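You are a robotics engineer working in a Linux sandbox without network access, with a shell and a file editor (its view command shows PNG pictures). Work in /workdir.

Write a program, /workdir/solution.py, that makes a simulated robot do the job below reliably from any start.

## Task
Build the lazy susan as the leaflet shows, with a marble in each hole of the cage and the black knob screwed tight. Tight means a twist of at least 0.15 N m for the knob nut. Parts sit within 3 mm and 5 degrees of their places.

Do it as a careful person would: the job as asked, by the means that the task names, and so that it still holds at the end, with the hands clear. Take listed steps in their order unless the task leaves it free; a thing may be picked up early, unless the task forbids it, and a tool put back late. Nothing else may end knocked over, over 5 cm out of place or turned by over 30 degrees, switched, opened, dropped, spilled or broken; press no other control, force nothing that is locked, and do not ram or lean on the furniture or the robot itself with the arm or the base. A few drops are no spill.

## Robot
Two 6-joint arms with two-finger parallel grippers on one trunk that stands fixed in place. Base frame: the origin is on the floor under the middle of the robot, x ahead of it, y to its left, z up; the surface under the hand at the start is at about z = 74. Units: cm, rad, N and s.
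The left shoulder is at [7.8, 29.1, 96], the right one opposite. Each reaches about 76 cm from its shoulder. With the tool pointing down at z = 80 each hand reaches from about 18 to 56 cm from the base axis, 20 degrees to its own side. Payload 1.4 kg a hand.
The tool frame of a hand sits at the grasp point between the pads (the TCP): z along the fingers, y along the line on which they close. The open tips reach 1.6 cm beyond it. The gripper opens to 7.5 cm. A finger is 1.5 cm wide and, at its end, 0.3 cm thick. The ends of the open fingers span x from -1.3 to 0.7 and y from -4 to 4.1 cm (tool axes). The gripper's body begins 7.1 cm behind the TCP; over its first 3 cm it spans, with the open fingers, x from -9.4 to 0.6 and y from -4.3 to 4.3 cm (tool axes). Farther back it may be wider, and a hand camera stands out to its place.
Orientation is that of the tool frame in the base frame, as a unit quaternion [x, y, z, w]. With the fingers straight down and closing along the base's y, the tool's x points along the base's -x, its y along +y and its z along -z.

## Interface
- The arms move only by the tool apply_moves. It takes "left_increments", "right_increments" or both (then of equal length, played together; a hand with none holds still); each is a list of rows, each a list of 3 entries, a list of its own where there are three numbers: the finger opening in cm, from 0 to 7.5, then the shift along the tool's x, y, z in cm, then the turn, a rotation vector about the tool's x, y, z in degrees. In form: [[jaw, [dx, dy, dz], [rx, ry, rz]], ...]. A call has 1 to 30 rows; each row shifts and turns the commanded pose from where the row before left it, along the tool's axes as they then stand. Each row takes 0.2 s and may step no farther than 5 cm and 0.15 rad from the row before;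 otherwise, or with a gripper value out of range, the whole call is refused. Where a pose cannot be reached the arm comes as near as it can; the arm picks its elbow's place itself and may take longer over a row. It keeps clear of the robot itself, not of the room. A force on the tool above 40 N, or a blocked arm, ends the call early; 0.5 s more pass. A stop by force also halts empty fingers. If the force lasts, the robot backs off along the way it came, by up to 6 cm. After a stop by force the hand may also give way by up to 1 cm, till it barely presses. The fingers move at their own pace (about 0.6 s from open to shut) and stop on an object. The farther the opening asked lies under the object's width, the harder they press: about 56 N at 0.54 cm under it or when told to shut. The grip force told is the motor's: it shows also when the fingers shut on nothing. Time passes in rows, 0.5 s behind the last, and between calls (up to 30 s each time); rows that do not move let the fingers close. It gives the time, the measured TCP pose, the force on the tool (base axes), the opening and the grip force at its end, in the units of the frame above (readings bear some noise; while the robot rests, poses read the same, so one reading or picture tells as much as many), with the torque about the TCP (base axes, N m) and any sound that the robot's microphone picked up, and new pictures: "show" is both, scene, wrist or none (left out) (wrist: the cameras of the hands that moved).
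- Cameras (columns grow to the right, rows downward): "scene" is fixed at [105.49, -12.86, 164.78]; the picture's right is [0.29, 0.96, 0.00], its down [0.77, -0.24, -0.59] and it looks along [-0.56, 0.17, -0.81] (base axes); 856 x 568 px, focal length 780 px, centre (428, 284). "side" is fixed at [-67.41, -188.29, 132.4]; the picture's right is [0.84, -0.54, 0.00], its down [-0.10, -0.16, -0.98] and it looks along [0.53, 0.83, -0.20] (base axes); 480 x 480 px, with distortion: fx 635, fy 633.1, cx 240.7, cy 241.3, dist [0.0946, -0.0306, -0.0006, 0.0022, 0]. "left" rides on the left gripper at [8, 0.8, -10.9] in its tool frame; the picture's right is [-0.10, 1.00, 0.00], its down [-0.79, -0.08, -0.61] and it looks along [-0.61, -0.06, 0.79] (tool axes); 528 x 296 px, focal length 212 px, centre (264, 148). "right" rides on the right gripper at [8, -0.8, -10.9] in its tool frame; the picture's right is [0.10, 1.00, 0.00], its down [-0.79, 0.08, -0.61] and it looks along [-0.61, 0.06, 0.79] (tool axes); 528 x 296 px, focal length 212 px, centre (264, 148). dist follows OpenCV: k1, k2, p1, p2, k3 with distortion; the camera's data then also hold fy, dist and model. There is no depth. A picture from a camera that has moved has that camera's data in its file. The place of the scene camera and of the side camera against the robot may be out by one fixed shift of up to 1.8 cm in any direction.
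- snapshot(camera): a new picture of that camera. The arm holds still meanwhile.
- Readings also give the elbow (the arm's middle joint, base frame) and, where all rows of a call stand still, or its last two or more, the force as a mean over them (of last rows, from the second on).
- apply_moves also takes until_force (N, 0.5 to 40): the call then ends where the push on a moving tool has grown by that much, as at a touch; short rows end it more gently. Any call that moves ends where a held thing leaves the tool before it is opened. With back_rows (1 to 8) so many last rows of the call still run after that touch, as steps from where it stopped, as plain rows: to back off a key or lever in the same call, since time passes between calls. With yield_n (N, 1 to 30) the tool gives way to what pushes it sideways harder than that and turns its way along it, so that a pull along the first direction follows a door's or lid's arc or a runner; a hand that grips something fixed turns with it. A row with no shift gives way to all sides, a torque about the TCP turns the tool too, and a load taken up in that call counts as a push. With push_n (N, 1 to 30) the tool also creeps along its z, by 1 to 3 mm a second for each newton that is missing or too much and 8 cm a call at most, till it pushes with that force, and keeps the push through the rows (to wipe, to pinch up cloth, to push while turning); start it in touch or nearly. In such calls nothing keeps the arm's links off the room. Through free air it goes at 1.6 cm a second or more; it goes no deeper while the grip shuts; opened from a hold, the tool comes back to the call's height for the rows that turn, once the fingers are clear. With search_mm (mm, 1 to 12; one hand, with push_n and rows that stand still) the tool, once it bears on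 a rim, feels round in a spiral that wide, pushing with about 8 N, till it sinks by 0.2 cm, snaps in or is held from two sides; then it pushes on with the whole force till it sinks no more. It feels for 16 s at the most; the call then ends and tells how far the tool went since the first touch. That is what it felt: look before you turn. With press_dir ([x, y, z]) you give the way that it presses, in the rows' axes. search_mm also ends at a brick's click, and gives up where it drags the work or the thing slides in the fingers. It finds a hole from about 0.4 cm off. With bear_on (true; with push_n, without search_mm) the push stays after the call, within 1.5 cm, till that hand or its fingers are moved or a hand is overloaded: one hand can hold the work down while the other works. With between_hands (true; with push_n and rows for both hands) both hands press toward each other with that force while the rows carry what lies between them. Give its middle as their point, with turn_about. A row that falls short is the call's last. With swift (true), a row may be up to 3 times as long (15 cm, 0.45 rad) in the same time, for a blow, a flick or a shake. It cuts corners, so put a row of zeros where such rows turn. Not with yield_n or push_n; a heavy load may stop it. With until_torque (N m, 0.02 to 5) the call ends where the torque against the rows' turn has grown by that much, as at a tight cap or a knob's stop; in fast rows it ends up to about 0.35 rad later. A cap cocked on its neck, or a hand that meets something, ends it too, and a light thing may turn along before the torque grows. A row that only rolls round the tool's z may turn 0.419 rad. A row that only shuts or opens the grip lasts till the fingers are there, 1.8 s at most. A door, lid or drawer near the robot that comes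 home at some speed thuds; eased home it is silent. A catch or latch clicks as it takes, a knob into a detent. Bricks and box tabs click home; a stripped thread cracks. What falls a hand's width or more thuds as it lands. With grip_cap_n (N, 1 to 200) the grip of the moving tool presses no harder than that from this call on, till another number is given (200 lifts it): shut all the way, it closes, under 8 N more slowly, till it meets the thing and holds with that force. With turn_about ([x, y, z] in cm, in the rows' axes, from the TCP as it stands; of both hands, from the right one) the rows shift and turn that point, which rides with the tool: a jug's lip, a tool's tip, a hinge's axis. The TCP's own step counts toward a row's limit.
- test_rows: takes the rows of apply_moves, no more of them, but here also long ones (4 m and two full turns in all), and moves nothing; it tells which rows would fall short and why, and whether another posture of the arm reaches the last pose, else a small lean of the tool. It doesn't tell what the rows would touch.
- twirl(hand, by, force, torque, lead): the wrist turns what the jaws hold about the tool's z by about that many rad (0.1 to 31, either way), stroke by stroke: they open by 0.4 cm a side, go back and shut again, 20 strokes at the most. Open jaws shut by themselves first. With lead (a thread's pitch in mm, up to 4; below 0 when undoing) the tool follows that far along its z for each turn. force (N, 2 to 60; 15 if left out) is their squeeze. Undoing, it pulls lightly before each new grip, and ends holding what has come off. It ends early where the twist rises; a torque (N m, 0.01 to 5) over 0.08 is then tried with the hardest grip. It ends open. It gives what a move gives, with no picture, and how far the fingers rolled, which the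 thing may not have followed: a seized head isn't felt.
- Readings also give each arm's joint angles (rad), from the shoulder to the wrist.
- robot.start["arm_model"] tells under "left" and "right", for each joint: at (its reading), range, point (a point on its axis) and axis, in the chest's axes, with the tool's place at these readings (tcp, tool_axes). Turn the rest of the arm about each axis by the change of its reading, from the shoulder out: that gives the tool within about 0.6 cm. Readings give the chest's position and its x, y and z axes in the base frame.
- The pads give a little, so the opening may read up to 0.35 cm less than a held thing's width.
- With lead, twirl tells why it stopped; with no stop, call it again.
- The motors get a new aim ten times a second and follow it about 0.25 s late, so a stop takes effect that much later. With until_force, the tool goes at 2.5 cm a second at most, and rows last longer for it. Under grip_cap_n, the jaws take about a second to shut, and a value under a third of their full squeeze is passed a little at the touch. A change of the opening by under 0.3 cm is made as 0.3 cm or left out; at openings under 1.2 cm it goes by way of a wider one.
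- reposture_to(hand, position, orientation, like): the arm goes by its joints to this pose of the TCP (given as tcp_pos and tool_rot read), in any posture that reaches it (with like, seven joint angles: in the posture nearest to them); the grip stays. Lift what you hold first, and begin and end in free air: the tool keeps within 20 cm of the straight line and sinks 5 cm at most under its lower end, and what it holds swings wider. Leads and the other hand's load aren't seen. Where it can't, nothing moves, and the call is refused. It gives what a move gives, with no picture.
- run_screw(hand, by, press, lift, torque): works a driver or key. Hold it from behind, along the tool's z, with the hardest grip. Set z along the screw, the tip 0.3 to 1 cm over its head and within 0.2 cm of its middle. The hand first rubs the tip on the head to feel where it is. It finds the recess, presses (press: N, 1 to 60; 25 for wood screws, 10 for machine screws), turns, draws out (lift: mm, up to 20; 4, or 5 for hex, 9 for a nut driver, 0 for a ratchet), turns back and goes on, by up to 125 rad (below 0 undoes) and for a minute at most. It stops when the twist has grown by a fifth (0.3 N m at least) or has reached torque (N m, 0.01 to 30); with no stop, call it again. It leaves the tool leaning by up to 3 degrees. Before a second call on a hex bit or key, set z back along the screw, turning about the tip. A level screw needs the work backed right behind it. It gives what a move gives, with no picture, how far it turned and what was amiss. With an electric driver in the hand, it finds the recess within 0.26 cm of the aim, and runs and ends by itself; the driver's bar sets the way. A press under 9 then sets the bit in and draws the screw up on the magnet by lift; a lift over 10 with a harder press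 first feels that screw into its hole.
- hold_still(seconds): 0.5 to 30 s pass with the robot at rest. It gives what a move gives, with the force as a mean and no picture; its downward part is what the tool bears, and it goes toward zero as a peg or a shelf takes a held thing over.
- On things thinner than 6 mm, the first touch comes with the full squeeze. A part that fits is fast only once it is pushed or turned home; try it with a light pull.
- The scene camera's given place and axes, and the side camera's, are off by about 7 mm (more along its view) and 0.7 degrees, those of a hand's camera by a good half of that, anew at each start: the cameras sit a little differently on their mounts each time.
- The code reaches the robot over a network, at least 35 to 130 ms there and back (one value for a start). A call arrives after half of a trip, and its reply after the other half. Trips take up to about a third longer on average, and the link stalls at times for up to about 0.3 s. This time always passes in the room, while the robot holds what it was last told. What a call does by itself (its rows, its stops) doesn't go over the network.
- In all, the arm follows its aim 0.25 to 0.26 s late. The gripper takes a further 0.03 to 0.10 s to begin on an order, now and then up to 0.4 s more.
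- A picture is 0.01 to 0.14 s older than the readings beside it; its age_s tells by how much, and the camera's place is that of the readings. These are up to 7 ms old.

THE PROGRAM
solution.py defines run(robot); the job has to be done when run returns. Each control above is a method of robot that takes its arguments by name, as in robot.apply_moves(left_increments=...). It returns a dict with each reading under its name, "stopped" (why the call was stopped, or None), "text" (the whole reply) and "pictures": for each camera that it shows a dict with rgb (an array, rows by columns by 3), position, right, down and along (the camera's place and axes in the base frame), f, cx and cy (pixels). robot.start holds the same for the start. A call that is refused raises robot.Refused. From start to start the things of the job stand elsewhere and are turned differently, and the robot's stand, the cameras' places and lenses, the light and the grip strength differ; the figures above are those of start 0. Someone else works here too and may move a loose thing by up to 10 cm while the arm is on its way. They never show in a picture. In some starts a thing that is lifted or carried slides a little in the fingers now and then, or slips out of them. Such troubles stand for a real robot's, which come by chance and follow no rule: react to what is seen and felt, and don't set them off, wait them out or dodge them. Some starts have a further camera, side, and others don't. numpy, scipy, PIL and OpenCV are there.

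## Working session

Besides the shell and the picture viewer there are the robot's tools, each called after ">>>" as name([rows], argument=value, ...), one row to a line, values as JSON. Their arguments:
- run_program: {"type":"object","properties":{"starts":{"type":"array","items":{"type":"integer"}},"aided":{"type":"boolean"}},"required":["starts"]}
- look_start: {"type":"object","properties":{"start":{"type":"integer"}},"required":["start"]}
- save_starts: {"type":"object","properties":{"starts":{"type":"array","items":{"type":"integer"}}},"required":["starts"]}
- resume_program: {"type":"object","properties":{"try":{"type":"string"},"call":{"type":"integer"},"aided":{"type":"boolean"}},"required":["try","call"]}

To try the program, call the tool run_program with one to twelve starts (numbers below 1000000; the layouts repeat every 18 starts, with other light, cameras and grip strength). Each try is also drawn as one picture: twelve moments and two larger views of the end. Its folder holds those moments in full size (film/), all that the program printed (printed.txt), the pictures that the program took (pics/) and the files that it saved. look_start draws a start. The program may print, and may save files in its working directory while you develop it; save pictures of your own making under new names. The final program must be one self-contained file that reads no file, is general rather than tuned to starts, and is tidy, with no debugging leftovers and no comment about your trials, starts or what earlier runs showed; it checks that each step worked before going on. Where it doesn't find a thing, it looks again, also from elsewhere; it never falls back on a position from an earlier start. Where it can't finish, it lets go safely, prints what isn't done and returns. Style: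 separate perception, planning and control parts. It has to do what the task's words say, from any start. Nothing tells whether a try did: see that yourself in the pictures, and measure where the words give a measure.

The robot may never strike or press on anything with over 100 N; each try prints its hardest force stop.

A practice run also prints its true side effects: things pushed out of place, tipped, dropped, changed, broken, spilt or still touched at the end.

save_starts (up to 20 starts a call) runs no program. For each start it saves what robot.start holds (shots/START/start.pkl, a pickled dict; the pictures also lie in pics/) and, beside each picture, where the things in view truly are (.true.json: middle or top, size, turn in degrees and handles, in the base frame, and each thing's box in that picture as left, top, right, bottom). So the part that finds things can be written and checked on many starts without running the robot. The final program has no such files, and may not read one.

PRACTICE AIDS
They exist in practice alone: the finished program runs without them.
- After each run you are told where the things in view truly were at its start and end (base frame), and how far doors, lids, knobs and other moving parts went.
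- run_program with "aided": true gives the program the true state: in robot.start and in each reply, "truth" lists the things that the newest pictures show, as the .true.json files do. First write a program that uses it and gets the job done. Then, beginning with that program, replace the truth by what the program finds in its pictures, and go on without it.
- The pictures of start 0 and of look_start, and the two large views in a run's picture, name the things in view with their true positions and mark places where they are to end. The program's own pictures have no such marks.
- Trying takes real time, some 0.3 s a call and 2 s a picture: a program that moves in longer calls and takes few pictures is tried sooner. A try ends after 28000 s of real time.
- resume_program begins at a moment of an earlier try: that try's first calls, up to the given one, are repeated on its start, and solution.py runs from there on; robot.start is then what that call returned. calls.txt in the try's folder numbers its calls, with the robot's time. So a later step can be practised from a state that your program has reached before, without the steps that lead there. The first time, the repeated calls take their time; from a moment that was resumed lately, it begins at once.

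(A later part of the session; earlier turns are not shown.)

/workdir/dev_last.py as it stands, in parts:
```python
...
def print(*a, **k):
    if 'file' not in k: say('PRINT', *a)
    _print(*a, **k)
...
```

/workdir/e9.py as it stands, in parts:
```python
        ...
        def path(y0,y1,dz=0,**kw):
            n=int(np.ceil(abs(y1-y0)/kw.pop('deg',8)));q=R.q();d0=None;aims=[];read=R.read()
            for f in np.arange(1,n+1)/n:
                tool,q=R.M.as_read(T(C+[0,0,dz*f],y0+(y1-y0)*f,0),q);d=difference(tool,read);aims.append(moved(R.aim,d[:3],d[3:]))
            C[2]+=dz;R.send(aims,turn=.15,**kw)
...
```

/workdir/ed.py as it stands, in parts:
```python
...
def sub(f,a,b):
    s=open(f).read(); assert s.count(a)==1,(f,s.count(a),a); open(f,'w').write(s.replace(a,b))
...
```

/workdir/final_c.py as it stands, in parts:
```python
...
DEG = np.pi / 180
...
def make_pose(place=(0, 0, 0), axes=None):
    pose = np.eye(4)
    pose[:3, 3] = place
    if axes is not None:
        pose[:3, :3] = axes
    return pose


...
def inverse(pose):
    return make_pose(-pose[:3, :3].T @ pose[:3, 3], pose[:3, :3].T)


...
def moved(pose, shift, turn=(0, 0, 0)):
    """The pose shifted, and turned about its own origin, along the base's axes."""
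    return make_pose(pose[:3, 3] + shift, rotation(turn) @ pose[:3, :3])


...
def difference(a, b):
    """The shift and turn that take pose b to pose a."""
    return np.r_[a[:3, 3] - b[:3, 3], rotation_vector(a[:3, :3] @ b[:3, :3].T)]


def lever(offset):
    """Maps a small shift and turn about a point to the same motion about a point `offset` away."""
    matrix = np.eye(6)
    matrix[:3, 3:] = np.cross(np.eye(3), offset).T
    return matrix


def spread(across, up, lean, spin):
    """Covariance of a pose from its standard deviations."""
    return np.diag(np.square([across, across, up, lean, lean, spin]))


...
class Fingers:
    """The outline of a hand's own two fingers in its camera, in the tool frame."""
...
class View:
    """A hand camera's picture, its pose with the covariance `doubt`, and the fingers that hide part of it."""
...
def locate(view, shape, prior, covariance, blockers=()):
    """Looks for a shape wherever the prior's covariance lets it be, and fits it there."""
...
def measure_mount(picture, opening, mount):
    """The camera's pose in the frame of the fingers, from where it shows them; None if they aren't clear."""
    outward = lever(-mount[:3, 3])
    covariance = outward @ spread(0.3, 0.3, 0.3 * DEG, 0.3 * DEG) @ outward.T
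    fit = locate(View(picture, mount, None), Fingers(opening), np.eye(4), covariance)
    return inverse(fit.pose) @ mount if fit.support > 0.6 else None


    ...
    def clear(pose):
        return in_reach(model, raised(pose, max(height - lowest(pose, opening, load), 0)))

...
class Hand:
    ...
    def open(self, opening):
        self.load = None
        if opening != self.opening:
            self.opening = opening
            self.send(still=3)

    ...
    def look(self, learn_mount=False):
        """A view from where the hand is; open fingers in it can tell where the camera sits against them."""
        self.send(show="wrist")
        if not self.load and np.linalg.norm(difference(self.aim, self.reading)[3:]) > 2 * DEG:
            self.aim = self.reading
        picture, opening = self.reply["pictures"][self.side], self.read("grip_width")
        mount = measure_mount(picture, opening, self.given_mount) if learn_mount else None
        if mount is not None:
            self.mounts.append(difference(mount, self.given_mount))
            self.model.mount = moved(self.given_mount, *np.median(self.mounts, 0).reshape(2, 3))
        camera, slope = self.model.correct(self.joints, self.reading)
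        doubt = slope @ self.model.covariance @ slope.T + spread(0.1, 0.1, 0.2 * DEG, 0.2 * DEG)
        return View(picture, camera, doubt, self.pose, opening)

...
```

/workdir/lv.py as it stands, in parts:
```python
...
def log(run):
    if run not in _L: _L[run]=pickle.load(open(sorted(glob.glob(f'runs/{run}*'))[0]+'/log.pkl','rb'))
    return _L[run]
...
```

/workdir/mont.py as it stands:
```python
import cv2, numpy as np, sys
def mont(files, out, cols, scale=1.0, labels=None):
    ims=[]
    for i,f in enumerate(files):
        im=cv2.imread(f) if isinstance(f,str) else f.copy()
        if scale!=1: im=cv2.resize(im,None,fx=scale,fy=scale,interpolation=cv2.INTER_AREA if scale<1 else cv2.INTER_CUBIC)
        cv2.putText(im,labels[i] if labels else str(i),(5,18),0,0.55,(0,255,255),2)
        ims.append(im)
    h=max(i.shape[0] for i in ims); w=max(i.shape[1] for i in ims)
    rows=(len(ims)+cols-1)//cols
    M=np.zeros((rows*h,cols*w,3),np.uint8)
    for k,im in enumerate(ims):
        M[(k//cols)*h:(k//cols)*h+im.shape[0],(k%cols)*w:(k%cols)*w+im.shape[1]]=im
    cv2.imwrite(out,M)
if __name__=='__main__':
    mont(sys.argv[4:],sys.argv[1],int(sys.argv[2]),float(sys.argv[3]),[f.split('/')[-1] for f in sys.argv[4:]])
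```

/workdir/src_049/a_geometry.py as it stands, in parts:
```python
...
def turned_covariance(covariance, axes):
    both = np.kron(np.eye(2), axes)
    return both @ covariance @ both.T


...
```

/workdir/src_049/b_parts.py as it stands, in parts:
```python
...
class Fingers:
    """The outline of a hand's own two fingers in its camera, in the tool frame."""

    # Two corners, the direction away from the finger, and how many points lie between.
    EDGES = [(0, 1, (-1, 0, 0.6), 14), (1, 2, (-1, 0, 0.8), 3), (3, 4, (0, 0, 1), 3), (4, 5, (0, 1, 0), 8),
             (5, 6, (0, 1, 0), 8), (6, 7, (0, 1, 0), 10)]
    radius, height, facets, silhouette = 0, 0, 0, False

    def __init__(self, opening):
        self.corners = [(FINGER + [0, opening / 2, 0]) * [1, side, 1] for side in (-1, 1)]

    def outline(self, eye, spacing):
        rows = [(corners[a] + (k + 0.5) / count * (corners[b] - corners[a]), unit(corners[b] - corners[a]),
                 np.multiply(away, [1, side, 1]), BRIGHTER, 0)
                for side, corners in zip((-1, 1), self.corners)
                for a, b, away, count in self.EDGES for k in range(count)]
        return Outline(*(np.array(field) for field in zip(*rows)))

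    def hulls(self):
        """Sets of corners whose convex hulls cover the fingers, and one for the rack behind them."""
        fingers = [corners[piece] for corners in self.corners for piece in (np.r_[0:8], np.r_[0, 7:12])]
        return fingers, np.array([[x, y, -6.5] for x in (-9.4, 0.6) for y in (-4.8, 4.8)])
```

```bash
cd /workdir && sed -n 1,380p src/g_job.py
```

```text
# ---------------------------------------------------------------- the job

# How high over the table each part's foot meets the post that it fits closely.
ENTRIES = {BUSH: BOLT_TIP, CAGE: 7.5, TOP: 7.5, WASHER: BOLT_TIP, KNOB: BOLT_TIP}
# Offsets from a post's axis to try in turn; each list follows a fresh measurement.
PROBES = [[radius * rotation(2 * np.pi * k / count * UP)[0] for radius, count in rings for k in range(count)]
          for rings in ([(0, 2), (0.18, 5)], [(0, 1), (0.15, 4), (0.32, 9)], [(0, 1), (0.22, 6), (0.45, 12)])]
THREAD_START, THREAD_PITCH = 9.15, 0.125
STROKE_FROM, STROKE_TO = 36 * DEG, -72 * DEG
# In N m: about what the wrist's friction reads as, and how far beyond that the knob is turned.
FREE_TWIST, TIGHT_TWIST = 0.08, 0.35
ATTEMPTS = 5
# How far from where it left the fingers a part is looked for on its side.
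ROLL = 24.0
# The support that tells a marble from a round blue patch on something else.
CERTAIN = 0.85


class Unfinished(Exception):
    """The job can't be carried on."""


class Job:
    """Knows what lies where and what is built so far, and takes the leaflet's steps in turn."""

    def __init__(self, robot):
        self.touched, self.sources = {}, {}
        self.hands = [Hand(robot, side, self.touched) for side in ("right", "left")]
        self.loose, self.parts, self.filled, self.failed_yaws = [], [], [], []
        self.stack = self.site = self.watched = None
        self.busy, self.knob_on = self.hands[0], False
        self.centre = np.mean([hand.model.foot for hand in self.hands], 0) * [1, 1, 0] + [34, 0, TABLE_Z]
        self.landmarks = 0

    def steps(self):
        return [("setting the base within reach", self.place_base),
                ("the bush on the bolt", lambda: self.add(BUSH)),
                ("the cage on the bush", lambda: self.add(CAGE)),
                ("a marble in each hole", self.fill_cage),
                ("the top on all six marbles", lambda: self.repeat(self.close_cage)),
                ("the washer on the bolt", lambda: self.add(WASHER)),
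                ("the knob screwed tight", self.fasten_knob)]

    # Hands

    def other(self, hand):
        return self.hands[hand is self.hands[0]]

    def nearest(self, thing):
        return min(self.hands, key=lambda hand: apart(hand.model.foot, thing.pose[:3, 3]))

    def rest(self, hand):
        goal = rest_pose(hand.model, self.stack.pose[:3, 3] if self.stack else self.centre)
        if np.linalg.norm(difference(goal, hand.pose)[:3]) > 4:
            hand.travel(goal)

    def work_with(self, hand):
        self.rest(self.other(hand))
        return hand

    def let_go(self):
        """Puts back what a hand still holds and draws the hands up."""
        for hand in self.hands:
            try:
                if hand.load:
                    self.put_back(hand)
            except Mishap as further:
                print(f"Also: {further}.")
            if hand.opening == 0:
                hand.open(6.5)
            rise = CRUISE_Z - lowest(hand.pose, hand.opening)
            if rise > 1:
                hand.nudge(2 * UP)
                hand.nudge((rise - 2) * UP, step=3.0)

    def withdraw(self):
        self.let_go()
        for hand in self.hands:
            try:
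                self.rest(hand)
            except Mishap as mishap:
                print(f"Also: {mishap}.")

    def put_back(self, hand):
        thing, grasp = hand.load, hand.taken_at
        hand.travel(raised(grasp, 2.5))
        hand.advance(raised(grasp, -0.3))
        self.release(hand)
        self.loose.append(at_rest(thing._replace(pose=grasp @ thing.pose), 0.5))

    # Finding things

    def is_loose(self, thing):
        """Whether a sighting is of something within reach and over the table that isn't seated in the stack."""
        place = thing.pose[:3, 3]
        if apart(self.nearest(thing).model.foot, place) > FARTHEST:
            return False
        if not self.stack:
            return True
        on_base = apart(place, self.stack.pose[:3, 3]) < BASE.radius
        seats = [apply(self.stack.pose, [*hole, 0]) for hole in [(0, 0)] + self.filled * (thing.shape is MARBLE)]
        return place[2] > TABLE_Z + (1.3 if on_base else -0.5) and min(apart(place, seat) for seat in seats) > 1.8

    def note(self, thing):
        twins = [other for other in self.loose if other.shape is thing.shape
                 and apart(other.pose[:3, 3], thing.pose[:3, 3]) < 1.6 * thing.shape.radius]
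        if all(thing.support > twin.support for twin in twins):
            self.forget(twins)
            self.loose.append(at_rest(thing, 0.5))

    def forget(self, things):
        self.loose = [thing for thing in self.loose if not any(thing is other for other in things)]

    def deck(self):
        """The middle of the stack's uppermost flat face."""
        height = SEATS[TOP] + TOP.solids[0].high if TOP in self.parts else 2.4 if CAGE in self.parts else 2.0
        return apply(self.stack.pose, height * UP)

    def survey(self, hand, poses, shapes):
        """Looks over the table and over the stack's deck for things of these shapes."""
        self.work_with(hand).open(7.5)
        for pose in poses:
            hand.travel(pose)
            view, blockers = hand.look(), [self.stack] if self.stack else []
            for shape in shapes:
                ahead = view.eye + 18 * hand.model.outward(view.eye)
                place, reach = (self.touched[shape.name], ROLL) if isinstance(shape, Toppled) else (ahead, 42)
                found = scan(view, shape, np.r_[place[:2], TABLE_Z + 0.5], reach, blockers=blockers)
                if self.stack and shape.radius < 3:
                    found += scan(view, shape, self.deck(), 9)
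                for thing in filter(self.is_loose, found):
                    self.note(thing)

    def candidates(self, part):
        """Yields the places where such a part may stand or lie, the likeliest first, and looks round for more."""
        shapes, hands = stances(part) if part.name in self.touched else [part], (self.busy, self.other(self.busy))
        searches = [(hand, survey_poses(hand.model, views)) for views in SURVEY_ROUNDS for hand in hands]
        for search in [None, *searches]:
            if search:
                self.survey(*search, shapes)
            least = 0.0 if search is searches[-1] else 0.7
            while likely := [thing for thing in self.loose if thing.shape in shapes and thing.support > least]:
                best = max(likely, key=lambda thing: thing.support)
                self.forget([best])
                yield best

    def obstacles(self):
        sure = [thing for thing in self.loose if thing.support > 0.7 and not isinstance(thing.shape, Toppled)]
        return sure + ([self.stack] if self.stack else [])

    def see_stack(self, hand, view, stack, reach=12.0, added=()):
        """The stack as a view shows it, standing on the table about where it was; None if it doesn't show."""
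        shape = assembly([*self.parts, *added], self.filled)
        guess = Thing(shape, on_table(stack.pose), spread(0.3, 0.05, 0.2 * DEG, 10 * DEG))
        return find_again(view, guess, reach, hand.carried() + self.other(hand).carried(),
                          lambda found: abs(found.pose[2, 3] - TABLE_Z) < 1.2)

    def search_stack(self, hand):
        for looker in (hand, self.other(hand)):
            self.rest(looker)
        for looker in (self.other(hand), hand):
            found = self.see_stack(looker, looker.look(), self.stack, 24.0)
            if found:
                self.stack = found
                return
        raise Mishap("the stack isn't to be seen")

    def is_astray(self):
        place = self.stack.pose[:3, 3]
        return apart(place, self.site) > 3 or any(apart(place, hand.model.foot) > FARTHEST_WORK for hand in self.hands)

    def go_over_stack(self, hand, pose_over, anywhere=False):
        """Brings a hand to its pose over the stack, which has to be on its site; returns the view from there."""
        for _ in range(5):
            if self.is_astray() and not anywhere:
                self.restore_stack(self.other(hand))
                self.work_with(hand)
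            hand.travel(pose_over(), CRUISE_Z - 1)
            view, before = hand.look(), self.stack
            found = self.see_stack(hand, view, before)
            if not found:
                self.search_stack(hand)
                continue
            self.stack = found
            if apart(found.pose[:3, 3], before.pose[:3, 3]) < 2:
                return view
        raise Mishap("the stack isn't where it was seen")

    def restore_stack(self, hand):
        """Carries a stack that has been moved back to its site, by the end of its bolt."""
        def grasp():
            pose = plan_grasp(hand.model, self.stack)
            if pose is None:
                raise Mishap("the stack is out of reach")
            return pose

        self.work_with(hand).open(BASE.grip.opening)
        self.stack = self.stack._replace(shape=assembly(self.parts, self.filled))
        self.go_over_stack(hand, lambda: backed(grasp(), 7), anywhere=True)
        self.grasp(hand, at_rest(self.stack), grasp())
        hand.move(raised(hand.pose, 2), step=0.4)
        self.set_on_site(hand, 1.0)

    def set_on_site(self, hand, clearance):
        """Carries the base, with what is on it, this high over the table to the site and sets it down."""
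        goal = moved(hand.taken_at, (self.site - (hand.taken_at @ hand.load.pose)[:3, 3]) * [1, 1, 0])
        hand.travel(raised(goal, 2), TABLE_Z + clearance)
        if hand.advance(raised(goal, -1.5), step=0.5, force=4) > 3:
            raise Mishap("the base came down on something")
        pose = upright(self.site, heading((hand.pose @ hand.load.pose)[:3, 0]))
        self.stack = Thing(assembly(self.parts, self.filled), pose, spread(1, 0.05, DEG, 5 * DEG))
        self.release(hand)

    def calibrate(self, hand, base):
        """Learns an arm's errors from views of the base; returns the base as that arm then sees it."""
        self.work_with(hand).open(7.5)
        seen, self.landmarks = 0, self.landmarks + 1
        for viewing in CALIBRATION_VIEWS:
            pose = viewpoint(hand.model, apply(base.pose, 2 * UP), *viewing)
            if pose is None:
                continue
            hand.travel(pose)
            view = hand.look(learn_mount=True)
            found = find_again(view, base._replace(covariance=spread(0.7 if seen else 2, 0.05, 0.1 * DEG, DEG)))
            if not found:
                continue
            self.landmarks += seen > 1 and apart(found.pose[:3, 3], base.pose[:3, 3]) > 2.5
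            in_camera = inverse(view.camera) @ found.pose
            hand.model.learn(Sighting(hand.joints, hand.reading, in_camera, found.covariance, self.landmarks))
            place = apply(hand.pose @ hand.model.mount, in_camera[:3, 3])
            base, seen = at_rest(found._replace(pose=on_table(make_pose(place)))), seen + 1
        if seen < 4:
            raise Mishap("the base didn't show in enough views")
        return base

    # Picking up and putting down

    def inspect(self, thing):
        """Looks at a candidate from near by; returns the hand, the thing and its grasp, or None if it isn't there."""
        for _ in range(3):
            hand = self.nearest(thing)
            grasp = plan_grasp(hand.model, thing, self.obstacles())
            if grasp is None:
                return None
            self.work_with(hand).open(thing.shape.grip.opening)
            hand.travel(backed(grasp, 9.5))
            view, before = hand.look(), thing
            thing = find_again(view, before, wanted=self.is_loose)
            if not thing:
                return None
            self.forget([other for other in self.loose if apart(other.pose[:3, 3], thing.pose[:3, 3]) < 1.5])
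            thing = at_rest(thing)
            if apart(thing.pose[:3, 3], before.pose[:3, 3]) < 2.5:
                grasp = plan_grasp(hand.model, thing, self.obstacles(), view, self.failed_yaws)
                return None if grasp is None else (hand, thing, grasp)
        return None

    def grasp(self, hand, thing, grasp, blockers=()):
        """Closes the fingers on a thing that has just been seen from near by."""
        grip, name, toppled = thing.shape.grip, thing.shape.name, isinstance(thing.shape, Toppled)
        if abs(yaw_of(grasp) - yaw_of(hand.pose)) > 10 * DEG:
            hand.move(backed(grasp, 7))
        hand.move(backed(grasp, 3.3), step=1.5)
        seen = recognise(hand.look(), thing, blockers)
        if not (seen or toppled):
            self.loose.append(thing)
            raise Mishap(f"the {name} is no longer where it was")
        thing = (seen or thing) if toppled else at_rest(seen)
        grasp, self.touched[name] = gripping(thing, grasp[:3, :3]), thing.pose[:3, 3]
        hand.settle(backed(grasp, 2.8), 0.25)
        if hand.advance(grasp, grasp[:3, 2], 0.8) > (1.4 if toppled else 0.4):
            self.failed_yaws.append(yaw_of(grasp))
            self.loose.append(thing)
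            raise Mishap(f"the fingers met something beside the {name}")
        hand.ease()
        if abs(hand.shut(grip.force) - grip.width) > 0.35:
            self.loose.append(thing)
            raise Mishap(f"the fingers didn't close on the {name}")
        held = inverse(hand.pose) @ thing.pose
        held[1, 3] -= apply(held, grip.height * UP)[1]
        hand.load, hand.taken_at, self.failed_yaws, self.busy = thing._replace(pose=held), hand.pose, [], hand

    def fetch(self, part, prepare=None):
        """Finds such a part and lifts it upright; returns the hand that holds it."""
        for thing in islice(self.candidates(part), 25):
            fell_here = part.name in self.touched and apart(thing.pose[:3, 3], self.touched[part.name]) < ROLL
            if thing.shape is not part or fell_here and part in TOPPLED:
                thing = self.examine(part, thing)
            if thing and thing.shape is not part:
                self.stand_up(thing)
            elif thing:
                if prepare:
                    prepare(thing)
                if found := self.inspect(thing):
                    return self.pick_up(*found)
        raise Unfinished(f"no {part.name} is to be found within reach")

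    def pick_up(self, hand, thing, grasp):
        self.grasp(hand, thing, grasp)
        self.sources[thing.shape] = thing
        hand.move(raised(hand.pose, 2.5), step=0.6)
        return hand

    def examine(self, part, thing):
        """Looks from several sides at a part that may have toppled; returns it as it lies, or None."""
        hand, place = self.work_with(self.nearest(thing)), thing.pose[:3, 3]
        hand.open(7.5)
        views = hand.look_from(viewpoint(hand.model, place + UP, swing, 0, 0, 0, 26) for swing in (-55, 0, 55))
        self.forget([other for other in self.loose if other.shape in stances(part)
                     and apart(other.pose[:3, 3], place) < 3])
        found = find_stance(views, part, place)
        return found if found and self.is_loose(found) else None

    def stand_up(self, thing):
        """Picks a toppled part up, turns it toward upright and leaves it on the stack's deck."""
        hand, part = self.nearest(thing), thing.shape.part
        grasp = plan_slanted_grasp(hand.model, thing, self.obstacles(), self.failed_yaws)
        if grasp is None:
            return
        self.work_with(hand).open(thing.shape.grip.opening)
        hand.travel(backed(grasp, 7))
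        self.pick_up(hand, thing, grasp)
        pose = plan_set_down(hand.model, hand.load, self.deck(), self.obstacles())
        if pose is None:
            raise Mishap(f"there is no room to stand the {part.name} up")
        hand.travel(self.overlook(hand))
        hand.travel(raised(pose, 2.5), CRUISE_Z + 1)
        hand.settle(raised(pose, 2), 0.3)
        hand.advance(raised(pose, -1.5), step=0.3, force=7)
        place = apply(hand.pose @ hand.load.pose, thing.shape.grip.height * UP)
        self.release(hand)
        self.loose.append(Thing(part, upright(np.r_[place[:2], self.deck()[2]]), thing.covariance, 1.0))

    def release(self, hand, opening=None):
        hand.ease()
        hand.open(opening or hand.load.shape.grip.opening)
        hand.move(raised(hand.pose, 2.5), step=1.0)

    def check_load(self, hand, view):
        load = measure_load(view, hand.load)
        if not load and hand.load.shape is not MARBLE:
            raise Mishap(f"the {hand.load.shape.name} doesn't sit right in the fingers")
        hand.load = load or hand.load

    def review_load(self, hand):
        """Measures anew how a part lies in the fingers, since it may have slid in them."""
        hand.load = measure_load(hand.look(), hand.load) or hand.load

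    # The steps

    def repeat(self, attempt, count=ATTEMPTS):
        """Makes attempts till one tells that its step is done."""
        for _ in range(count):
            try:
                if attempt():
                    return
            except Mishap as mishap:
                print(f"Trying again: {mishap}.")
                self.let_go()
        raise Unfinished(f"{count} attempts weren't enough")

    def place_base(self):
        for hand in self.hands:
            hand.open(7.5)
            self.rest(hand)
        self.repeat(self.move_base)
        self.repeat(self.learn_site)
        for hand in self.hands[::-1]:
            self.survey(hand, survey_poses(hand.model, SURVEY_ROUNDS[0]), list(SEATS))

    def move_base(self):
        """Carries the base by its bolt to where both hands can work over it."""
        base = next(self.candidates(BASE), None)
        if not base:
            raise Unfinished("no base is to be found within reach")
        hand = self.nearest(base)
        if not hand.model.sightings:
            base = self.calibrate(hand, base)
        views = hand.look_from(viewpoint(hand.model, self.centre + offset, 0, 12, 0, 0, 35) for offset in SITE_VIEWS)
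        self.site = choose_site(views, base, [each.model.foot for each in self.hands])
```

```bash
cd /workdir && cat > mt.py <<'EOF'
from lv import *
def given(e):
    # given mount: nominal from first view of that side
    return inverse(e['tool'])@e['camera']
def test(run, verbose=True):
    L=log(run);out={}
    for side in ('left','right'):
        idx=[i for i,e in enumerate(L['views']) if e['side']==side]
        cal=[i for i in idx if 'calibrate' in L['views'][i]['tag']]
        if not cal: continue
        first=L['views'][idx[0]]
        rows=[]
        for i in cal:
            e=L['views'][i];pic=dict(rgb=cv2.imdecode(e['jpg'],1),f=e['f'],cx=e['cx'],cy=e['cy'])
            mount=NOM[side]
            outward = lever(-mount[:3, 3])
            covariance = outward @ spread(0.3, 0.3, 0.3 * DEG, 0.3 * DEG) @ outward.T
            fit = locate(View(pic, mount, None), Fingers(e['opening']), np.eye(4), covariance)
            rows.append(np.r_[i,fit.support,difference(inverse(fit.pose)@mount,mount)[:3]])
        out[side]=np.array(rows)
    return out
def nominal(side):
    s=1 if side=='left' else -1
    R=np.array([[-0.10*s,1,0],[-0.79,-0.08*s,-0.61],[-0.61,-0.06*s,0.79]]).T
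    return make_pose([8,0.8*s,-10.9],Rotation.from_matrix(R).as_matrix())
NOM={s:nominal(s) for s in ('left','right')}
if __name__=='__main__':
    for run in sys.argv[1:]:
        for s,r in test(run).items(): print(run,s);print(r)
EOF
python mt.py 052_start7018 052_start7016 052_start7019
```

```text
052_start7018 left
[[ 4.    0.9   0.51 -0.24  0.4 ]
 [ 5.    0.98  0.54 -0.24  0.4 ]
 [ 6.    0.91  0.53 -0.25  0.39]
 [ 7.    0.95  0.52 -0.24  0.38]
 [ 8.    0.9   0.55 -0.29  0.34]
 [ 9.    0.96  0.53 -0.22  0.37]
 [10.    0.91  0.53 -0.25  0.39]
 [11.    0.9   0.5  -0.29  0.42]
 [17.    0.99  0.54 -0.24  0.38]
 [18.    0.97  0.54 -0.24  0.38]
 [19.    0.96  0.53 -0.24  0.37]
 [20.    0.98  0.53 -0.23  0.38]
 [21.    0.97  0.56 -0.18  0.37]
 [22.    0.97  0.55 -0.23  0.4 ]
 [23.    0.52  0.43 -0.22  0.55]
 [24.    0.66  0.59 -0.25  0.43]
 [25.    0.99  0.54 -0.23  0.38]]
052_start7018 right
[[26.    0.54 -0.27 -0.19 -0.03]
 [27.    0.52 -0.32 -0.21 -0.01]
 [28.    0.58 -0.22 -0.18 -0.15]
 [29.    0.93 -0.94 -0.42  0.88]
 [30.    0.86 -0.94 -0.43  0.88]
 [31.    0.52 -0.24 -0.19 -0.16]
 [32.    0.64 -0.18 -1.   -0.61]
 [33.    0.54  0.01 -0.12 -0.41]
 [34.    0.56 -0.3  -0.21  0.03]]
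052_start7016 left
[[26.    0.99 -0.28 -0.44  0.53]
 [27.    0.95 -0.28 -0.46  0.52]
 [28.    0.95 -0.27 -0.46  0.52]
 [29.    0.96 -0.27 -0.45  0.52]
 [30.    0.97 -0.27 -0.45  0.53]
 [31.    0.91 -0.27 -0.44  0.54]
 [32.    0.58  0.22 -0.66 -0.14]
 [33.    0.57  0.43 -0.68 -0.34]
 [34.    0.95 -0.27 -0.43  0.53]]
052_start7016 right
[[ 4.    0.84 -0.04  0.27 -0.07]
 [ 5.    0.93 -0.05  0.28 -0.09]
 [ 6.    0.95 -0.05  0.27 -0.08]
 [ 7.    0.95 -0.05  0.28 -0.09]
 [ 8.    0.9  -0.06  0.26 -0.09]
 [ 9.    0.94 -0.04  0.3  -0.04]
 [10.    0.95 -0.05  0.3  -0.09]
 [11.    0.95 -0.03  0.29 -0.08]
 [17.    0.94 -0.05  0.27 -0.08]
 [18.    0.9  -0.05  0.28 -0.08]
 [19.    0.92 -0.07  0.32 -0.11]
 [20.    0.9  -0.05  0.27 -0.08]
 [21.    0.9  -0.04  0.3  -0.1 ]
 [22.    0.93 -0.05  0.26 -0.08]
 [23.    0.96 -0.04  0.27 -0.06]
 [24.    0.98 -0.05  0.28 -0.09]
 [25.    0.94 -0.04  0.28 -0.08]]
052_start7019 left
[[27.    0.96 -0.39 -0.64 -0.  ]
 [28.    0.97 -0.4  -0.64  0.  ]
 [29.    0.95 -0.4  -0.63 -0.  ]
 [30.    0.97 -0.4  -0.63  0.  ]
 [31.    0.95 -0.4  -0.64 -0.  ]
 [32.    0.96 -0.39 -0.64  0.01]
 [33.    0.58 -0.16 -0.74 -0.29]
 [34.    0.83 -0.38 -0.63 -0.  ]
 [35.    0.98 -0.4  -0.63  0.  ]]
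052_start7019 right
[[ 4.    0.91  0.02 -0.37  0.23]
 [ 5.    0.95  0.04 -0.38  0.23]
 [ 6.    0.93  0.04 -0.41  0.27]
 [ 7.    0.92  0.04 -0.37  0.23]
 [ 8.    0.9   0.06 -0.33  0.24]
 [ 9.    0.8   0.07 -0.32  0.21]
 [10.    0.92  0.05 -0.37  0.22]
 [11.    0.96  0.03 -0.37  0.23]
 [12.    0.95  0.05 -0.37  0.23]
 [18.    0.96  0.03 -0.38  0.24]
 [19.    0.87  0.02 -0.36  0.24]
 [20.    0.75  0.02 -0.32  0.25]
 [21.    0.92  0.02 -0.36  0.22]
 [22.    0.87  0.03 -0.36  0.23]
 [23.    0.96  0.03 -0.39  0.24]
 [24.    0.92  0.06 -0.34  0.23]
 [25.    0.97  0.03 -0.38  0.24]
 [26.    0.95  0.04 -0.36  0.24]]
```

```bash
cd /workdir && cat > mt2.py <<'EOF'
from mt import *
import os, lv
from multiprocessing import Pool
def one(d):
    run=os.path.basename(d);res=[]
    try: L=log(run)
    except Exception: return res
    for side in ('left','right'):
        cal=[i for i,e in enumerate(L['views']) if e['side']==side and 'calibrate' in e['tag']][:9]
        if not cal: continue
        mount=NOM[side];rows=[]
        for i in cal:
            e=L['views'][i];pic=dict(rgb=cv2.imdecode(e['jpg'],1),f=e['f'],cx=e['cx'],cy=e['cy'])
            outward = lever(-mount[:3, 3])
            shift=turned_covariance(spread(0.4, 0.8, 0.3 * DEG, 0.3 * DEG),mount[:3,:3])
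            t0=time.process_time()
            fit = locate(View(pic, mount, None), Fingers(e['opening']), np.eye(4), outward@shift@outward.T)
            dd=difference(inverse(fit.pose)@mount,mount)
            rows.append(np.r_[fit.support,dd[:3]@mount[:3,:3],time.process_time()-t0])
        res.append((run,side,np.array(rows)))
    lv._L.clear()
    return res
if __name__=='__main__':
    ds=[os.path.dirname(p) for p in sorted(glob.glob('runs/*/log.pkl')) if int(os.path.basename(os.path.dirname(p))[:3])>=24]
    with Pool(os.cpu_count()) as p: R=sum(p.map(one,ds),[])
    pickle.dump(R,open('mt2.pkl','wb'))
    B=np.array([r[r[:,0].argmax()] for _,_,r in R])
    print(len(R),'best support min',np.sort(B[:,0])[:8],'mean',B[:,1:4].mean(0),'sd',B[:,1:4].std(0),'max',abs(B[:,1:4]).max(0),'t',B[:,4].mean())
    allr=np.concatenate([np.c_[r[:,0],np.linalg.norm(r[:,1:4]-r[r[:,0].argmax(),1:4],axis=1)] for _,_,r in R])
    for lo,hi in [(0,.5),(.5,.6),(.6,.7),(.7,.75),(.75,.8),(.8,.85),(.85,.9),(.9,1.01)]:
        k=(allr[:,0]>=lo)&(allr[:,0]<hi)
        print(lo,hi,k.sum(),'off>0.2:',(allr[k,1]>0.2).sum())
    print('fewest good',sorted([(int((r[:,0]>.75).sum()),run,s) for run,s,r in R])[:6])
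EOF
nproc; sed -n 1,110p src/a_geometry.py | grep -n -A6 'def spread\|def turned_cov\|def lever'; OMP_NUM_THREADS=1 timeout 560 python mt2.py
```

```text
2
66:def lever(offset):
67-    """Maps a small shift and turn about a point to the same motion about a point `offset` away."""
68-    matrix = np.eye(6)
69-    matrix[:3, 3:] = np.cross(np.eye(3), offset).T
70-    return matrix
71-
72-
73:def spread(across, up, lean, spin):
74-    """Covariance of a pose from its standard deviations."""
75-    return np.diag(np.square([across, across, up, lean, lean, spin]))
76-
77-
78:def turned_covariance(covariance, axes):
79-    both = np.kron(np.eye(2), axes)
80-    return both @ covariance @ both.T
81-
82-
83-def lean_of(pose):
84-    """The angle between a pose's z axis and the vertical."""
225 best support min [0.92 0.93 0.93 0.93 0.93 0.94 0.95 0.95] mean [-0.01  0.01 -0.02] sd [0.26 0.25 0.46] max [0.63 0.64 1.26] t 0.03110186919555562
0 0.5 18 off>0.2: 18
0.5 0.6 60 off>0.2: 59
0.6 0.7 58 off>0.2: 28
0.7 0.75 14 off>0.2: 3
0.75 0.8 50 off>0.2: 0
0.8 0.85 106 off>0.2: 0
0.85 0.9 272 off>0.2: 0
0.9 1.01 1446 off>0.2: 0
fewest good [(2, '052_start7018', 'right'), (6, '024_start1018', 'left'), (6, '029_start3007', 'left'), (7, '024_start1009', 'left'), (7, '024_start1010', 'left'), (7, '024_start1013', 'left')]
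```

```bash
cd /workdir && sed -n 380,720p src/g_job.py
```

```text
        self.site = choose_site(views, base, [each.model.foot for each in self.hands])
        self.loose = [base]
        self.set_on_site(self.fetch(BASE), 6.0)
        return True

    def learn_site(self):
        """Calibrates both arms on the base where it now stands, and ties their frames together there."""
        first, second = self.busy, self.other(self.busy)
        by_first = self.stack = self.calibrate(first, self.stack._replace(shape=BASE))
        self.stack = self.calibrate(second, by_first)
        again = self.see_stack(first, self.work_with(first).look(), by_first)
        if not again or apart(again.pose[:3, 3], by_first.pose[:3, 3]) > 1.5:
            raise Mishap("the base didn't stay where it was")
        second.model.origin += (by_first.pose - self.stack.pose)[:3, 3]
        self.stack = by_first
        return True

    def over_bolt(self, hand, load, height):
        """The tool pose that holds a part over the bolt with its foot at this height over the table."""
        yaw = hand.model.bearing(self.stack.pose[:3, 3]) + (STROKE_FROM if load.shape is KNOB else 0)
        return carrying(load, self.stack.pose @ make_pose(height * UP), yaw)

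    def preview(self, thing):
        """Measures the stack with an empty hand from where a wide part will hide it, and from the other hand."""
        hand = self.nearest(thing)
        grasp = plan_grasp(hand.model, thing)
        if grasp is not None:
            load = thing._replace(pose=inverse(grasp) @ thing.pose)
            self.work_with(hand).open(7.5)
            self.go_over_stack(hand, lambda: self.over_bolt(hand, load, BOLT_TIP + 1.8))
            self.watched = self.see_stack(self.other(hand), self.other(hand).look(), self.stack)

    def line_up(self, hand):
        """Holds the part over the bolt, with both freshly measured."""
        def hover():
            return self.over_bolt(hand, hand.load, BOLT_TIP + 1.8)

        if hand.load.shape.radius < 2:
            view = self.go_over_stack(hand, hover)
        else:
            hand.travel(hover(), CRUISE_Z - 1)
            watcher, before = self.other(hand), self.watched or self.stack
            view = watcher.look()
            self.watched = tracked(view, before, self.see_stack(watcher, view, before, 18.0), hand.carried())
            shift = (self.watched.pose - before.pose)[:3, 3] * [1, 1, 0]
            if np.linalg.norm(shift) > 0.25:
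                self.stack = self.stack._replace(pose=moved(self.stack.pose, shift))
                if self.is_astray():
                    raise Mishap("the stack has been moved")
                hand.move(hover())
            view = hand.look()
        if hand.load.shape is KNOB:
            # From higher up, the top's dark rim lies right behind the knob's outline.
            hand.settle(self.over_bolt(hand, hand.load, BOLT_TIP + 0.8), 0.2)
            view = hand.look()
        self.check_load(hand, view)

    def foot_height(self, hand):
        return (hand.pose @ hand.load.pose)[2, 3] - self.stack.pose[2, 3]

    def probe(self, hand, rim, offset):
        """Lowers the held part at the end of its post, this far off the axis; returns where its foot stops."""
        def at(height):
            return moved(self.over_bolt(hand, hand.load, rim + height), offset)

        hand.settle(at(0.4), 0.07)
        hand.advance(at(-0.35), step=0.2, force=9, finely=True)
        hand.advance(at(-0.9), step=0.25, force=9)
        return self.foot_height(hand)

    def lift_off(self, hand):
        hand.creep((0.45 + max(hand.push, 0) / STIFFNESS) * UP)

    def thread(self, hand):
        """Gets the held part's hole onto its post, probing round about if it comes down on the post's end."""
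        part = hand.load.shape
        for offsets in PROBES:
            rim, depth = ENTRIES[part], 0.6
            self.line_up(hand)
            hand.settle(self.over_bolt(hand, hand.load, BOLT_TIP + 1.2), 0.2)
            hand.advance(self.over_bolt(hand, hand.load, rim + 0.5))
            if part is KNOB:
                # The knob sinks too little for the camera's height to tell, so the bolt's end is felt first.
                rim, depth = self.probe(hand, rim, 0.7 * hand.pose[:3, 1] * [1, 1, 0]), 0.25
                self.lift_off(hand)
            for offset in offsets:
                height = self.probe(hand, rim, offset)
                if height < rim - depth:
                    return
                if height > rim + 0.7:
                    break
                self.lift_off(hand)
                if part.radius > 2:
                    self.review_load(hand)
            hand.move(raised(hand.pose, BOLT_TIP + 1.5 - self.foot_height(hand)), step=0.6)
        raise Mishap(f"the {part.name} didn't go onto its post")

    def press_home(self, hand):
        """Slides the part down its post and lets go; where it catches, it is lifted, set straight and shifted."""
        part = hand.load.shape
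        for offset, firmest in zip(PROBES[0][1:], range(24, 36, 2)):
            goal = raised(hand.pose, SEATS[part] - 0.3 - self.foot_height(hand))
            if hand.advance(raised(goal, 0.8), force=firmest if part is CAGE else 20) < 0.3:
                hand.advance(goal, step=0.3, force=firmest + 4 if part is CAGE else TOUCH_N)
                break
            self.lift_off(hand)
            self.review_load(hand)
            hand.settle(moved(self.over_bolt(hand, hand.load, self.foot_height(hand)), 0.6 * offset), 0.07)
        self.stack = self.stack._replace(pose=on_table(hand.pose @ hand.load.pose))
        self.release(hand)

    def post(self, part):
        """What of the stack stands up through a part."""
        return self.stack._replace(shape=assembly([BUSH] if part in (CAGE, TOP) else []))

    def on_post(self, view, part):
        """The part as it shows on the stack's axis, seated or higher up; None if it isn't there."""
        doubt = spread(0.1, 0.35, (3 if part.radius > 2 else 0.5) * DEG, 10 * DEG)
        guesses = [Thing(part, self.stack.pose @ make_pose(height * UP), doubt)
                   for height in np.arange(SEATS[part], BOLT_TIP + 0.5, 1.0)]
        found = [thing for thing in (recognise(view, guess, [self.post(part)]) for guess in guesses) if thing]
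        return max(found, key=lambda thing: thing.support, default=None)

    def overlook(self, hand):
        """A pose from which a hand sees the whole stack."""
        pose = viewpoint(hand.model, apply(self.stack.pose, 4 * UP), 0, 8, 0, 0, 25)
        if pose is None:
            raise Mishap(f"the stack is out of the {hand.side} hand's reach")
        return pose

    def look_on_post(self, part):
        """Looks from one side and then from the other; returns the hand that sees the part there, and the part."""
        for hand in (self.busy, self.other(self.busy)):
            self.work_with(hand).open(part.grip.opening)
            hand.travel(self.overlook(hand))
            view = hand.look()
            seen = self.on_post(view, part)
            if not seen and (stack := self.see_stack(hand, view, self.stack, added=[part])):
                self.stack = self.stack._replace(pose=stack.pose)
                seen = self.on_post(view, part)
            if seen:
                return hand, seen
        return None, None

    def add(self, part):
        """Sets a part on the stack and sees that it sits in its place."""
        threaded = False

        def attempt():
            nonlocal threaded
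            hand, seen = self.look_on_post(part) if threaded else (None, None)
            if seen and seen.pose[2, 3] - TABLE_Z < SEATS[part] + 0.35 + 2 * np.sqrt(seen.covariance[2, 2]):
                self.parts.append(part)
                self.stack = Thing(assembly(self.parts, self.filled), on_table(seen.pose), self.stack.covariance)
                return True
            if seen:
                self.grasp(hand, at_rest(seen), plan_grasp(hand.model, seen), [self.post(part)])
            else:
                hand = self.fetch(part, self.preview if part.radius > 2 else None)
                threaded = True
                self.thread(hand)
            self.press_home(hand)
            return False

        self.repeat(attempt, ATTEMPTS + 1)

    def fill_cage(self):
        self.repeat(self.add_marble, len(HOLES) + 2 * ATTEMPTS)

    def count_marbles(self, hand):
        hand.open(7.5)
        view = self.go_over_stack(hand, lambda: self.overlook(hand))
        self.filled = filled_holes(view, self.stack, self.filled)
        self.stack = self.stack._replace(shape=assembly(self.parts, self.filled))

    def add_marble(self):
        """Counts the marbles in the cage, and adds one if a hole is empty."""
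        self.count_marbles(self.work_with(self.busy))
        if len(self.filled) == len(HOLES):
            return True
        hand = self.fetch(MARBLE)
        hole = max((hole for hole in HOLES if hole not in self.filled),
                   key=lambda hole: apart(apply(self.stack.pose, [*hole, 0]), hand.model.foot))

        def marble_at(hole, height):
            return Thing(MARBLE, self.stack.pose @ make_pose([*hole, height]), None)

        def drop_pose():
            neighbours = [marble_at(other, SEATS[MARBLE]) for other in self.filled]
            pose = plan_grasp(hand.model, marble_at(hole, SEATS[CAGE] + 0.71), [self.stack, *neighbours])
            if pose is None:
                raise Mishap("a hole of the cage is out of reach")
            return pose

        counted = self.stack
        self.check_load(hand, self.go_over_stack(hand, lambda: raised(drop_pose(), 8.5)))
        if abs(difference(self.stack.pose, counted.pose)[5]) > 15 * DEG:
            raise Mishap("the cage has turned since its marbles were counted")
        pose = drop_pose()
        miss = marble_at(hole, 0).pose[:3, 3] - apply(pose @ hand.load.pose, [0, 0, MARBLE.height / 2])
        pose = moved(pose, miss * [1, 1, 0])
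        hand.move(raised(pose, 2.5), step=1.5)
        hand.settle(raised(pose, 2.2), 0.2)
        hand.advance(pose, step=0.8)
        hand.settle(pose, 0.15)
        if np.linalg.norm(hand.miss(pose)[:2]) > 0.6:
            raise Mishap("the marble didn't get over its hole")
        self.release(hand, 3.2)
        self.filled.append(hole)
        return False

    def close_cage(self):
        """Sets the top on the full cage, and takes it off again if a marble is then found outside."""
        if TOP not in self.parts:
            self.fill_cage()
            self.add(TOP)
        if self.finds_stray_marble():
            print("Trying again: a marble has jumped out of the cage.")
            self.repeat(self.take_off_top)
            self.parts.remove(TOP)
            self.filled, self.stack = [], self.stack._replace(shape=assembly(self.parts))
        return TOP in self.parts

    def finds_stray_marble(self):
        self.forget([thing for thing in self.loose if thing.shape is MARBLE])
        for hand in (self.other(self.busy), self.busy):
            self.survey(hand, survey_poses(hand.model, SURVEY_ROUNDS[0]), [MARBLE])
        near_by = (self.inspect(thing) for thing in self.loose if thing.shape is MARBLE and thing.support > CERTAIN)
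        return any(thing.support > CERTAIN for _, thing, _ in filter(None, near_by))

    def take_off_top(self):
        """Takes the top back to where it was found, gripped as it was there; returns whether it was off already."""
        source, (_, top) = self.sources[TOP], self.look_on_post(TOP)
        if not top:
            return True
        hand = self.work_with(self.nearest(source))
        home = plan_grasp(hand.model, source)
        if home is None:
            raise Mishap("there is no place to set the top down")
        grasp = self.over_bolt(hand, source._replace(pose=inverse(home) @ source.pose), SEATS[TOP])
        hand.open(TOP.grip.opening)
        hand.travel(backed(grasp, 7))
        self.grasp(hand, at_rest(top), grasp, [self.post(TOP)])
        hand.taken_at = home
        hand.advance(raised(hand.pose, BOLT_TIP - SEATS[TOP]), UP, step=0.3)
        self.put_back(hand)
        return False

    def fasten_knob(self):
        self.repeat(self.screw_knob)
        self.parts.append(KNOB)

    def screw_knob(self):
        """Sets the knob on the bolt unless it stands there, and turns it stroke by stroke till it is tight."""
        hand, knob = self.busy, None
        if self.knob_on:
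            knob = self.on_post(self.go_over_stack(self.work_with(hand), lambda: self.overlook(hand)), KNOB)
        if knob:
            height = knob.pose[2, 3] - self.stack.pose[2, 3]
            hand.open(6.5)
            hand.travel(raised(self.knob_grip(hand, height, STROKE_TO), 4))
            hand.move(self.knob_grip(hand, height, STROKE_TO), step=1.0)
        else:
            hand, height = self.fetch(KNOB), THREAD_START
            self.thread(hand)
            hand.ease()
            self.knob_on = True
        twists = [FREE_TWIST] * 3
        for _ in range(36):
            if not hand.load:
                self.regrip_knob(hand, height)
            tight = self.stroke(hand, twists)
            hand.open(6.5)
            height = max(height + THREAD_PITCH * (STROKE_TO - STROKE_FROM) / (2 * np.pi), SEATS[KNOB])
            if tight:
                hand.move(raised(hand.pose, 4), step=1.0)
                knob = self.on_post(self.go_over_stack(hand, lambda: self.overlook(hand)), KNOB)
                return knob is not None and knob.pose[2, 3] - self.stack.pose[2, 3] < SEATS[KNOB] + 0.5
        raise Mishap("the knob doesn't get tight")

    def knob_grip(self, hand, height, swing):
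        knob = Thing(KNOB, levelled(self.stack.pose @ make_pose(height * UP)), None)
        return gripping(knob, tool_axes(hand.model.bearing(knob.pose[:3, 3]) + swing, 0))

    def regrip_knob(self, hand, height):
        """Turns the open hand back, a little too far so that the joints' play is taken up, and grips again."""
        hand.move(self.knob_grip(hand, height, STROKE_FROM + 20 * DEG))
        hand.move(self.knob_grip(hand, height, STROKE_FROM + 10 * DEG))
        knob = Thing(KNOB, self.stack.pose @ make_pose(height * UP), None)
        stack = recognise(hand.look(), at_rest(self.stack), [knob])
        if not stack:
            raise Mishap("the stack isn't where it was")
        self.stack = stack
        grasp = self.knob_grip(hand, height, STROKE_FROM)
        hand.move(grasp)
        hand.settle(grasp, 0.2)
        if abs(hand.shut(KNOB.grip.force) - KNOB.grip.width) > 0.35:
            raise Mishap("the fingers didn't close on the knob")

    def stroke(self, hand, twists):
        """Turns the gripped knob clockwise as far as a stroke goes; returns whether it got tight."""
        start, axis = hand.pose, make_pose(apply(self.stack.pose, BOLT_TIP * UP))
        if hand.load:
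            axis, hand.load = make_pose((start @ hand.load.pose)[:3, 3]), None

        def turned(angle):
            return axis @ upright(THREAD_PITCH * angle / (2 * np.pi) * UP, angle) @ inverse(axis) @ start

        for part in np.split(np.arange(1, 19) / 18 * (STROKE_TO - STROKE_FROM), 3):
            stop = hand.follow([turned(angle) for angle in part], still=2, until_torque=0.3)
            twists.append(hand.read("torque")[2])
            free = np.median(twists)
            if stop or twists[-1] > free + 0.6 * TIGHT_TWIST:
                for _ in range(8):
                    if hand.read("torque")[2] > free + TIGHT_TWIST:
                        break
                    hand.follow([turned(yaw_of(hand.pose) - yaw_of(start) - 2 * DEG)], still=2)
                if hand.read("torque")[2] > free + 0.7 * TIGHT_TWIST:
                    return True
        return False


def run(robot):
    job = Job(robot)
    steps = job.steps()
    try:
        while steps:
            steps[0][1]()
            steps.pop(0)
        print("The lazy susan is built.")
    except (Unfinished, Mishap, robot.Refused) as reason:
        print(f"Stopped: {reason}. Not done: {', '.join(name for name, _ in steps)}.")
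    job.withdraw()
```

```bash
cd /workdir && sed -i 's/    radius, height, facets, silhouette = 0, 0, 0, False/    radius, height, facets, silhouette = 5.0, 0, 0, False/' src/b_parts.py && grep -n 'Fingers' src/*.py && OMP_NUM_THREADS=1 timeout 560 python mt2.py
```

```text
src/a_geometry.py:94:    """Fingers that point down and `tilt` forward along the heading `yaw`; with no roll they close level."""
src/b_parts.py:216:class Fingers:
src/d_perception.py:19:            fingers, rack = Fingers(opening).hulls()
src/d_perception.py:306:    fit = locate(View(picture, mount, None), Fingers(opening), np.eye(4), covariance)
src/e_planning.py:22:    points = apply(tool, np.concatenate(Fingers(opening).corners))
225 best support min [0.92 0.93 0.93 0.93 0.94 0.94 0.95 0.95] mean [-0.01  0.01 -0.02] sd [0.26 0.25 0.46] max [0.63 0.64 1.27] t 0.0403488992133332
0 0.5 17 off>0.2: 17
0.5 0.6 75 off>0.2: 74
0.6 0.7 31 off>0.2: 13
0.7 0.75 15 off>0.2: 3
0.75 0.8 51 off>0.2: 0
0.8 0.85 108 off>0.2: 0
0.85 0.9 273 off>0.2: 0
0.9 1.01 1454 off>0.2: 0
fewest good [(6, '029_start3007', 'left'), (7, '024_start1009', 'left'), (7, '024_start1010', 'left'), (7, '024_start1013', 'left'), (7, '024_start1017', 'left'), (7, '024_start1018', 'left')]
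```

```bash
cd /workdir && cat runs/050_start7019/printed.txt; sed -n 150,345p runs/050_start7019/calls.txt | cut -c1-150 | awk 'NR%1==0' | head -12; ls runs/050_start7019 runs/050_start7019/film; grep -n 'slipped\|Trying' runs/052_start7016/say.txt runs/052_start7019/say.txt | cut -c1-200
```

```text
Trying again: the cage is no longer where it was.
Trying again: the cage is no longer where it was.
Trying again: the cage is no longer where it was.
Trying again: the cage is no longer where it was.
Trying again: the cage is no longer where it was.
Stopped: 6 attempts weren't enough. Not done: the cage on the bush, a marble in each hole, the top on all six marbles, the washer on the bolt, the knob screwed tight.
150 288.4 s apply_moves
151 289.4 s apply_moves
152 290.3 s apply_moves
153 291.3 s apply_moves
154 292.2 s apply_moves
155 293.2 s apply_moves
156 294.2 s apply_moves
157 295.5 s apply_moves
158 296.9 s apply_moves
159 299.1 s apply_moves
160 299.9 s apply_moves
161 301.8 s apply_moves
runs/050_start7019:
calls.txt
film
film.png
pics
printed.txt
solution.py

runs/050_start7019/film:
00_0s.png
01_23s.png
02_47s.png
03_73s.png
04_98s.png
05_125s.png
06_147s.png
07_196s.png
08_253s.png
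09_313s.png
10_388s.png
11_461s.png
runs/052_start7016/say.txt:866: 897.1 c590 PRINT Trying again: the knob slipped out of the fingers.
runs/052_start7016/say.txt:946: 956.0 c623 PRINT Trying again: the knob slipped out of the fingers.
runs/052_start7019/say.txt:745: 780.5 c478 PRINT Trying again: the washer slipped out of the fingers.
```

```bash
cd /workdir && cat ed.py && python - <<'EOF'
from ed import *
sub(D,'''    """The camera's pose in the frame of the fingers, from where it shows them; None if they aren't clear."""
    outward = lever(-mount[:3, 3])
    covariance = outward @ spread(0.3, 0.3, 0.3 * DEG, 0.3 * DEG) @ outward.T
    fit = locate(View(picture, mount, None), Fingers(opening), np.eye(4), covariance)
    return inverse(fit.pose) @ mount if fit.support > 0.6 else None
''','''    """How far the camera sits from its given mount, by where it shows the fingers, and the support for that."""
    outward = lever(-mount[:3, 3])
    covariance = turned_covariance(spread(0.4, 0.8, 0.3 * DEG, 0.3 * DEG), mount[:3, :3])
    fit = locate(View(picture, mount, None), Fingers(opening), np.eye(4), outward @ covariance @ outward.T)
    return difference(inverse(fit.pose) @ mount, mount), fit.support
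''')
sub(F,'''        mount = measure_mount(picture, opening, self.given_mount) if learn_mount else None
        if mount is not None:
            self.mounts.append(difference(mount, self.given_mount))
            self.model.mount = moved(self.given_mount, *np.median(self.mounts, 0).reshape(2, 3))
''','''        if learn_mount:
            self.mounts.append(measure_mount(picture, opening, self.given_mount))
            offsets, supports = (np.array(field) for field in zip(*self.mounts))
            if supports.max() > 0.7:
                offset = np.median(offsets[supports > supports.max() - 0.1], 0)
                self.model.mount = moved(self.given_mount, *offset.reshape(2, 3))
''')
EOF
ls runs | tail -22; ls runs/050_start7019/pics | tr '\n' ' ' | sed 's/[0-9]*_[a-z]*.json//g' | cut -c1-1500; cat runs/050_start7019/pics/303_right.json
```

```text
A,B,C,D,E,F,G=['src/'+n for n in ('a_geometry.py','b_parts.py','c_arm.py','d_perception.py','e_planning.py','f_control.py','g_job.py')]
def sub(f,a,b):
    s=open(f).read(); assert s.count(a)==1,(f,s.count(a),a); open(f,'w').write(s.replace(a,b))
def between(f,a,b,new):
    s=open(f).read(); assert s.count(a)==1,(f,s.count(a),a); i=s.index(a); j=s.index(b,i+1) if b else len(s); open(f,'w').write(s[:i]+new+s[j:])
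049_start7008
049_start7009
049_start7010
049_start7011
049_start7012
049_start7013
050_start7014
050_start7015
050_start7016
050_start7017
050_start7018
050_start7019
050_start8011
050_start8013
050_start8016
050_start8020
050_start8023
050_start8026
051_start7018
052_start7016
052_start7018
052_start7019
 000_left.png  000_right.png  000_scene.png  000_side.png  008_right.png  010_right.png  014_right.png  017_right.png  020_right.png  022_right.png  025_right.png  027_right.png  030_right.png  032_right.png  035_right.png  037_right.png  040_right.png  042_right.png  045_right.png  047_right.png  051_right.png  054_right.png  076_right.png  078_right.png  081_right.png  083_right.png  086_right.png  088_right.png  090_right.png  093_right.png  095_right.png  100_left.png  102_left.png  104_left.png  107_left.png  109_left.png  112_left.png  114_left.png  116_left.png  119_left.png  121_right.png  123_left.png  126_left.png  128_left.png  131_left.png  135_right.png  137_right.png  140_right.png  142_right.png  146_right.png  148_right.png  158_right.png  194_right.png  197_right.png  198_left.png  201_right.png  204_right.png  218_left.png  219_right.png  244_right.png  261_right.png  281_right.png  287_right.png  292_right.png  298_right.png  303_right.png  308_right.png  315_right.png  317_right.png  319_right.png  321_right.png  323_right.png  325_right.png  327_right.png  329_right.png  331_right.png  334_right.png 
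{"position": [24.17, -7.39, 89.34], "right": [-0.8295, 0.5535, -0.074], "down": [0.1075, 0.2884, 0.9514], "along": [0.548, 0.7813, -0.2988], "f": 212.1, "cx": 264.0, "cy": 148.0, "age_s": 0.035}
```

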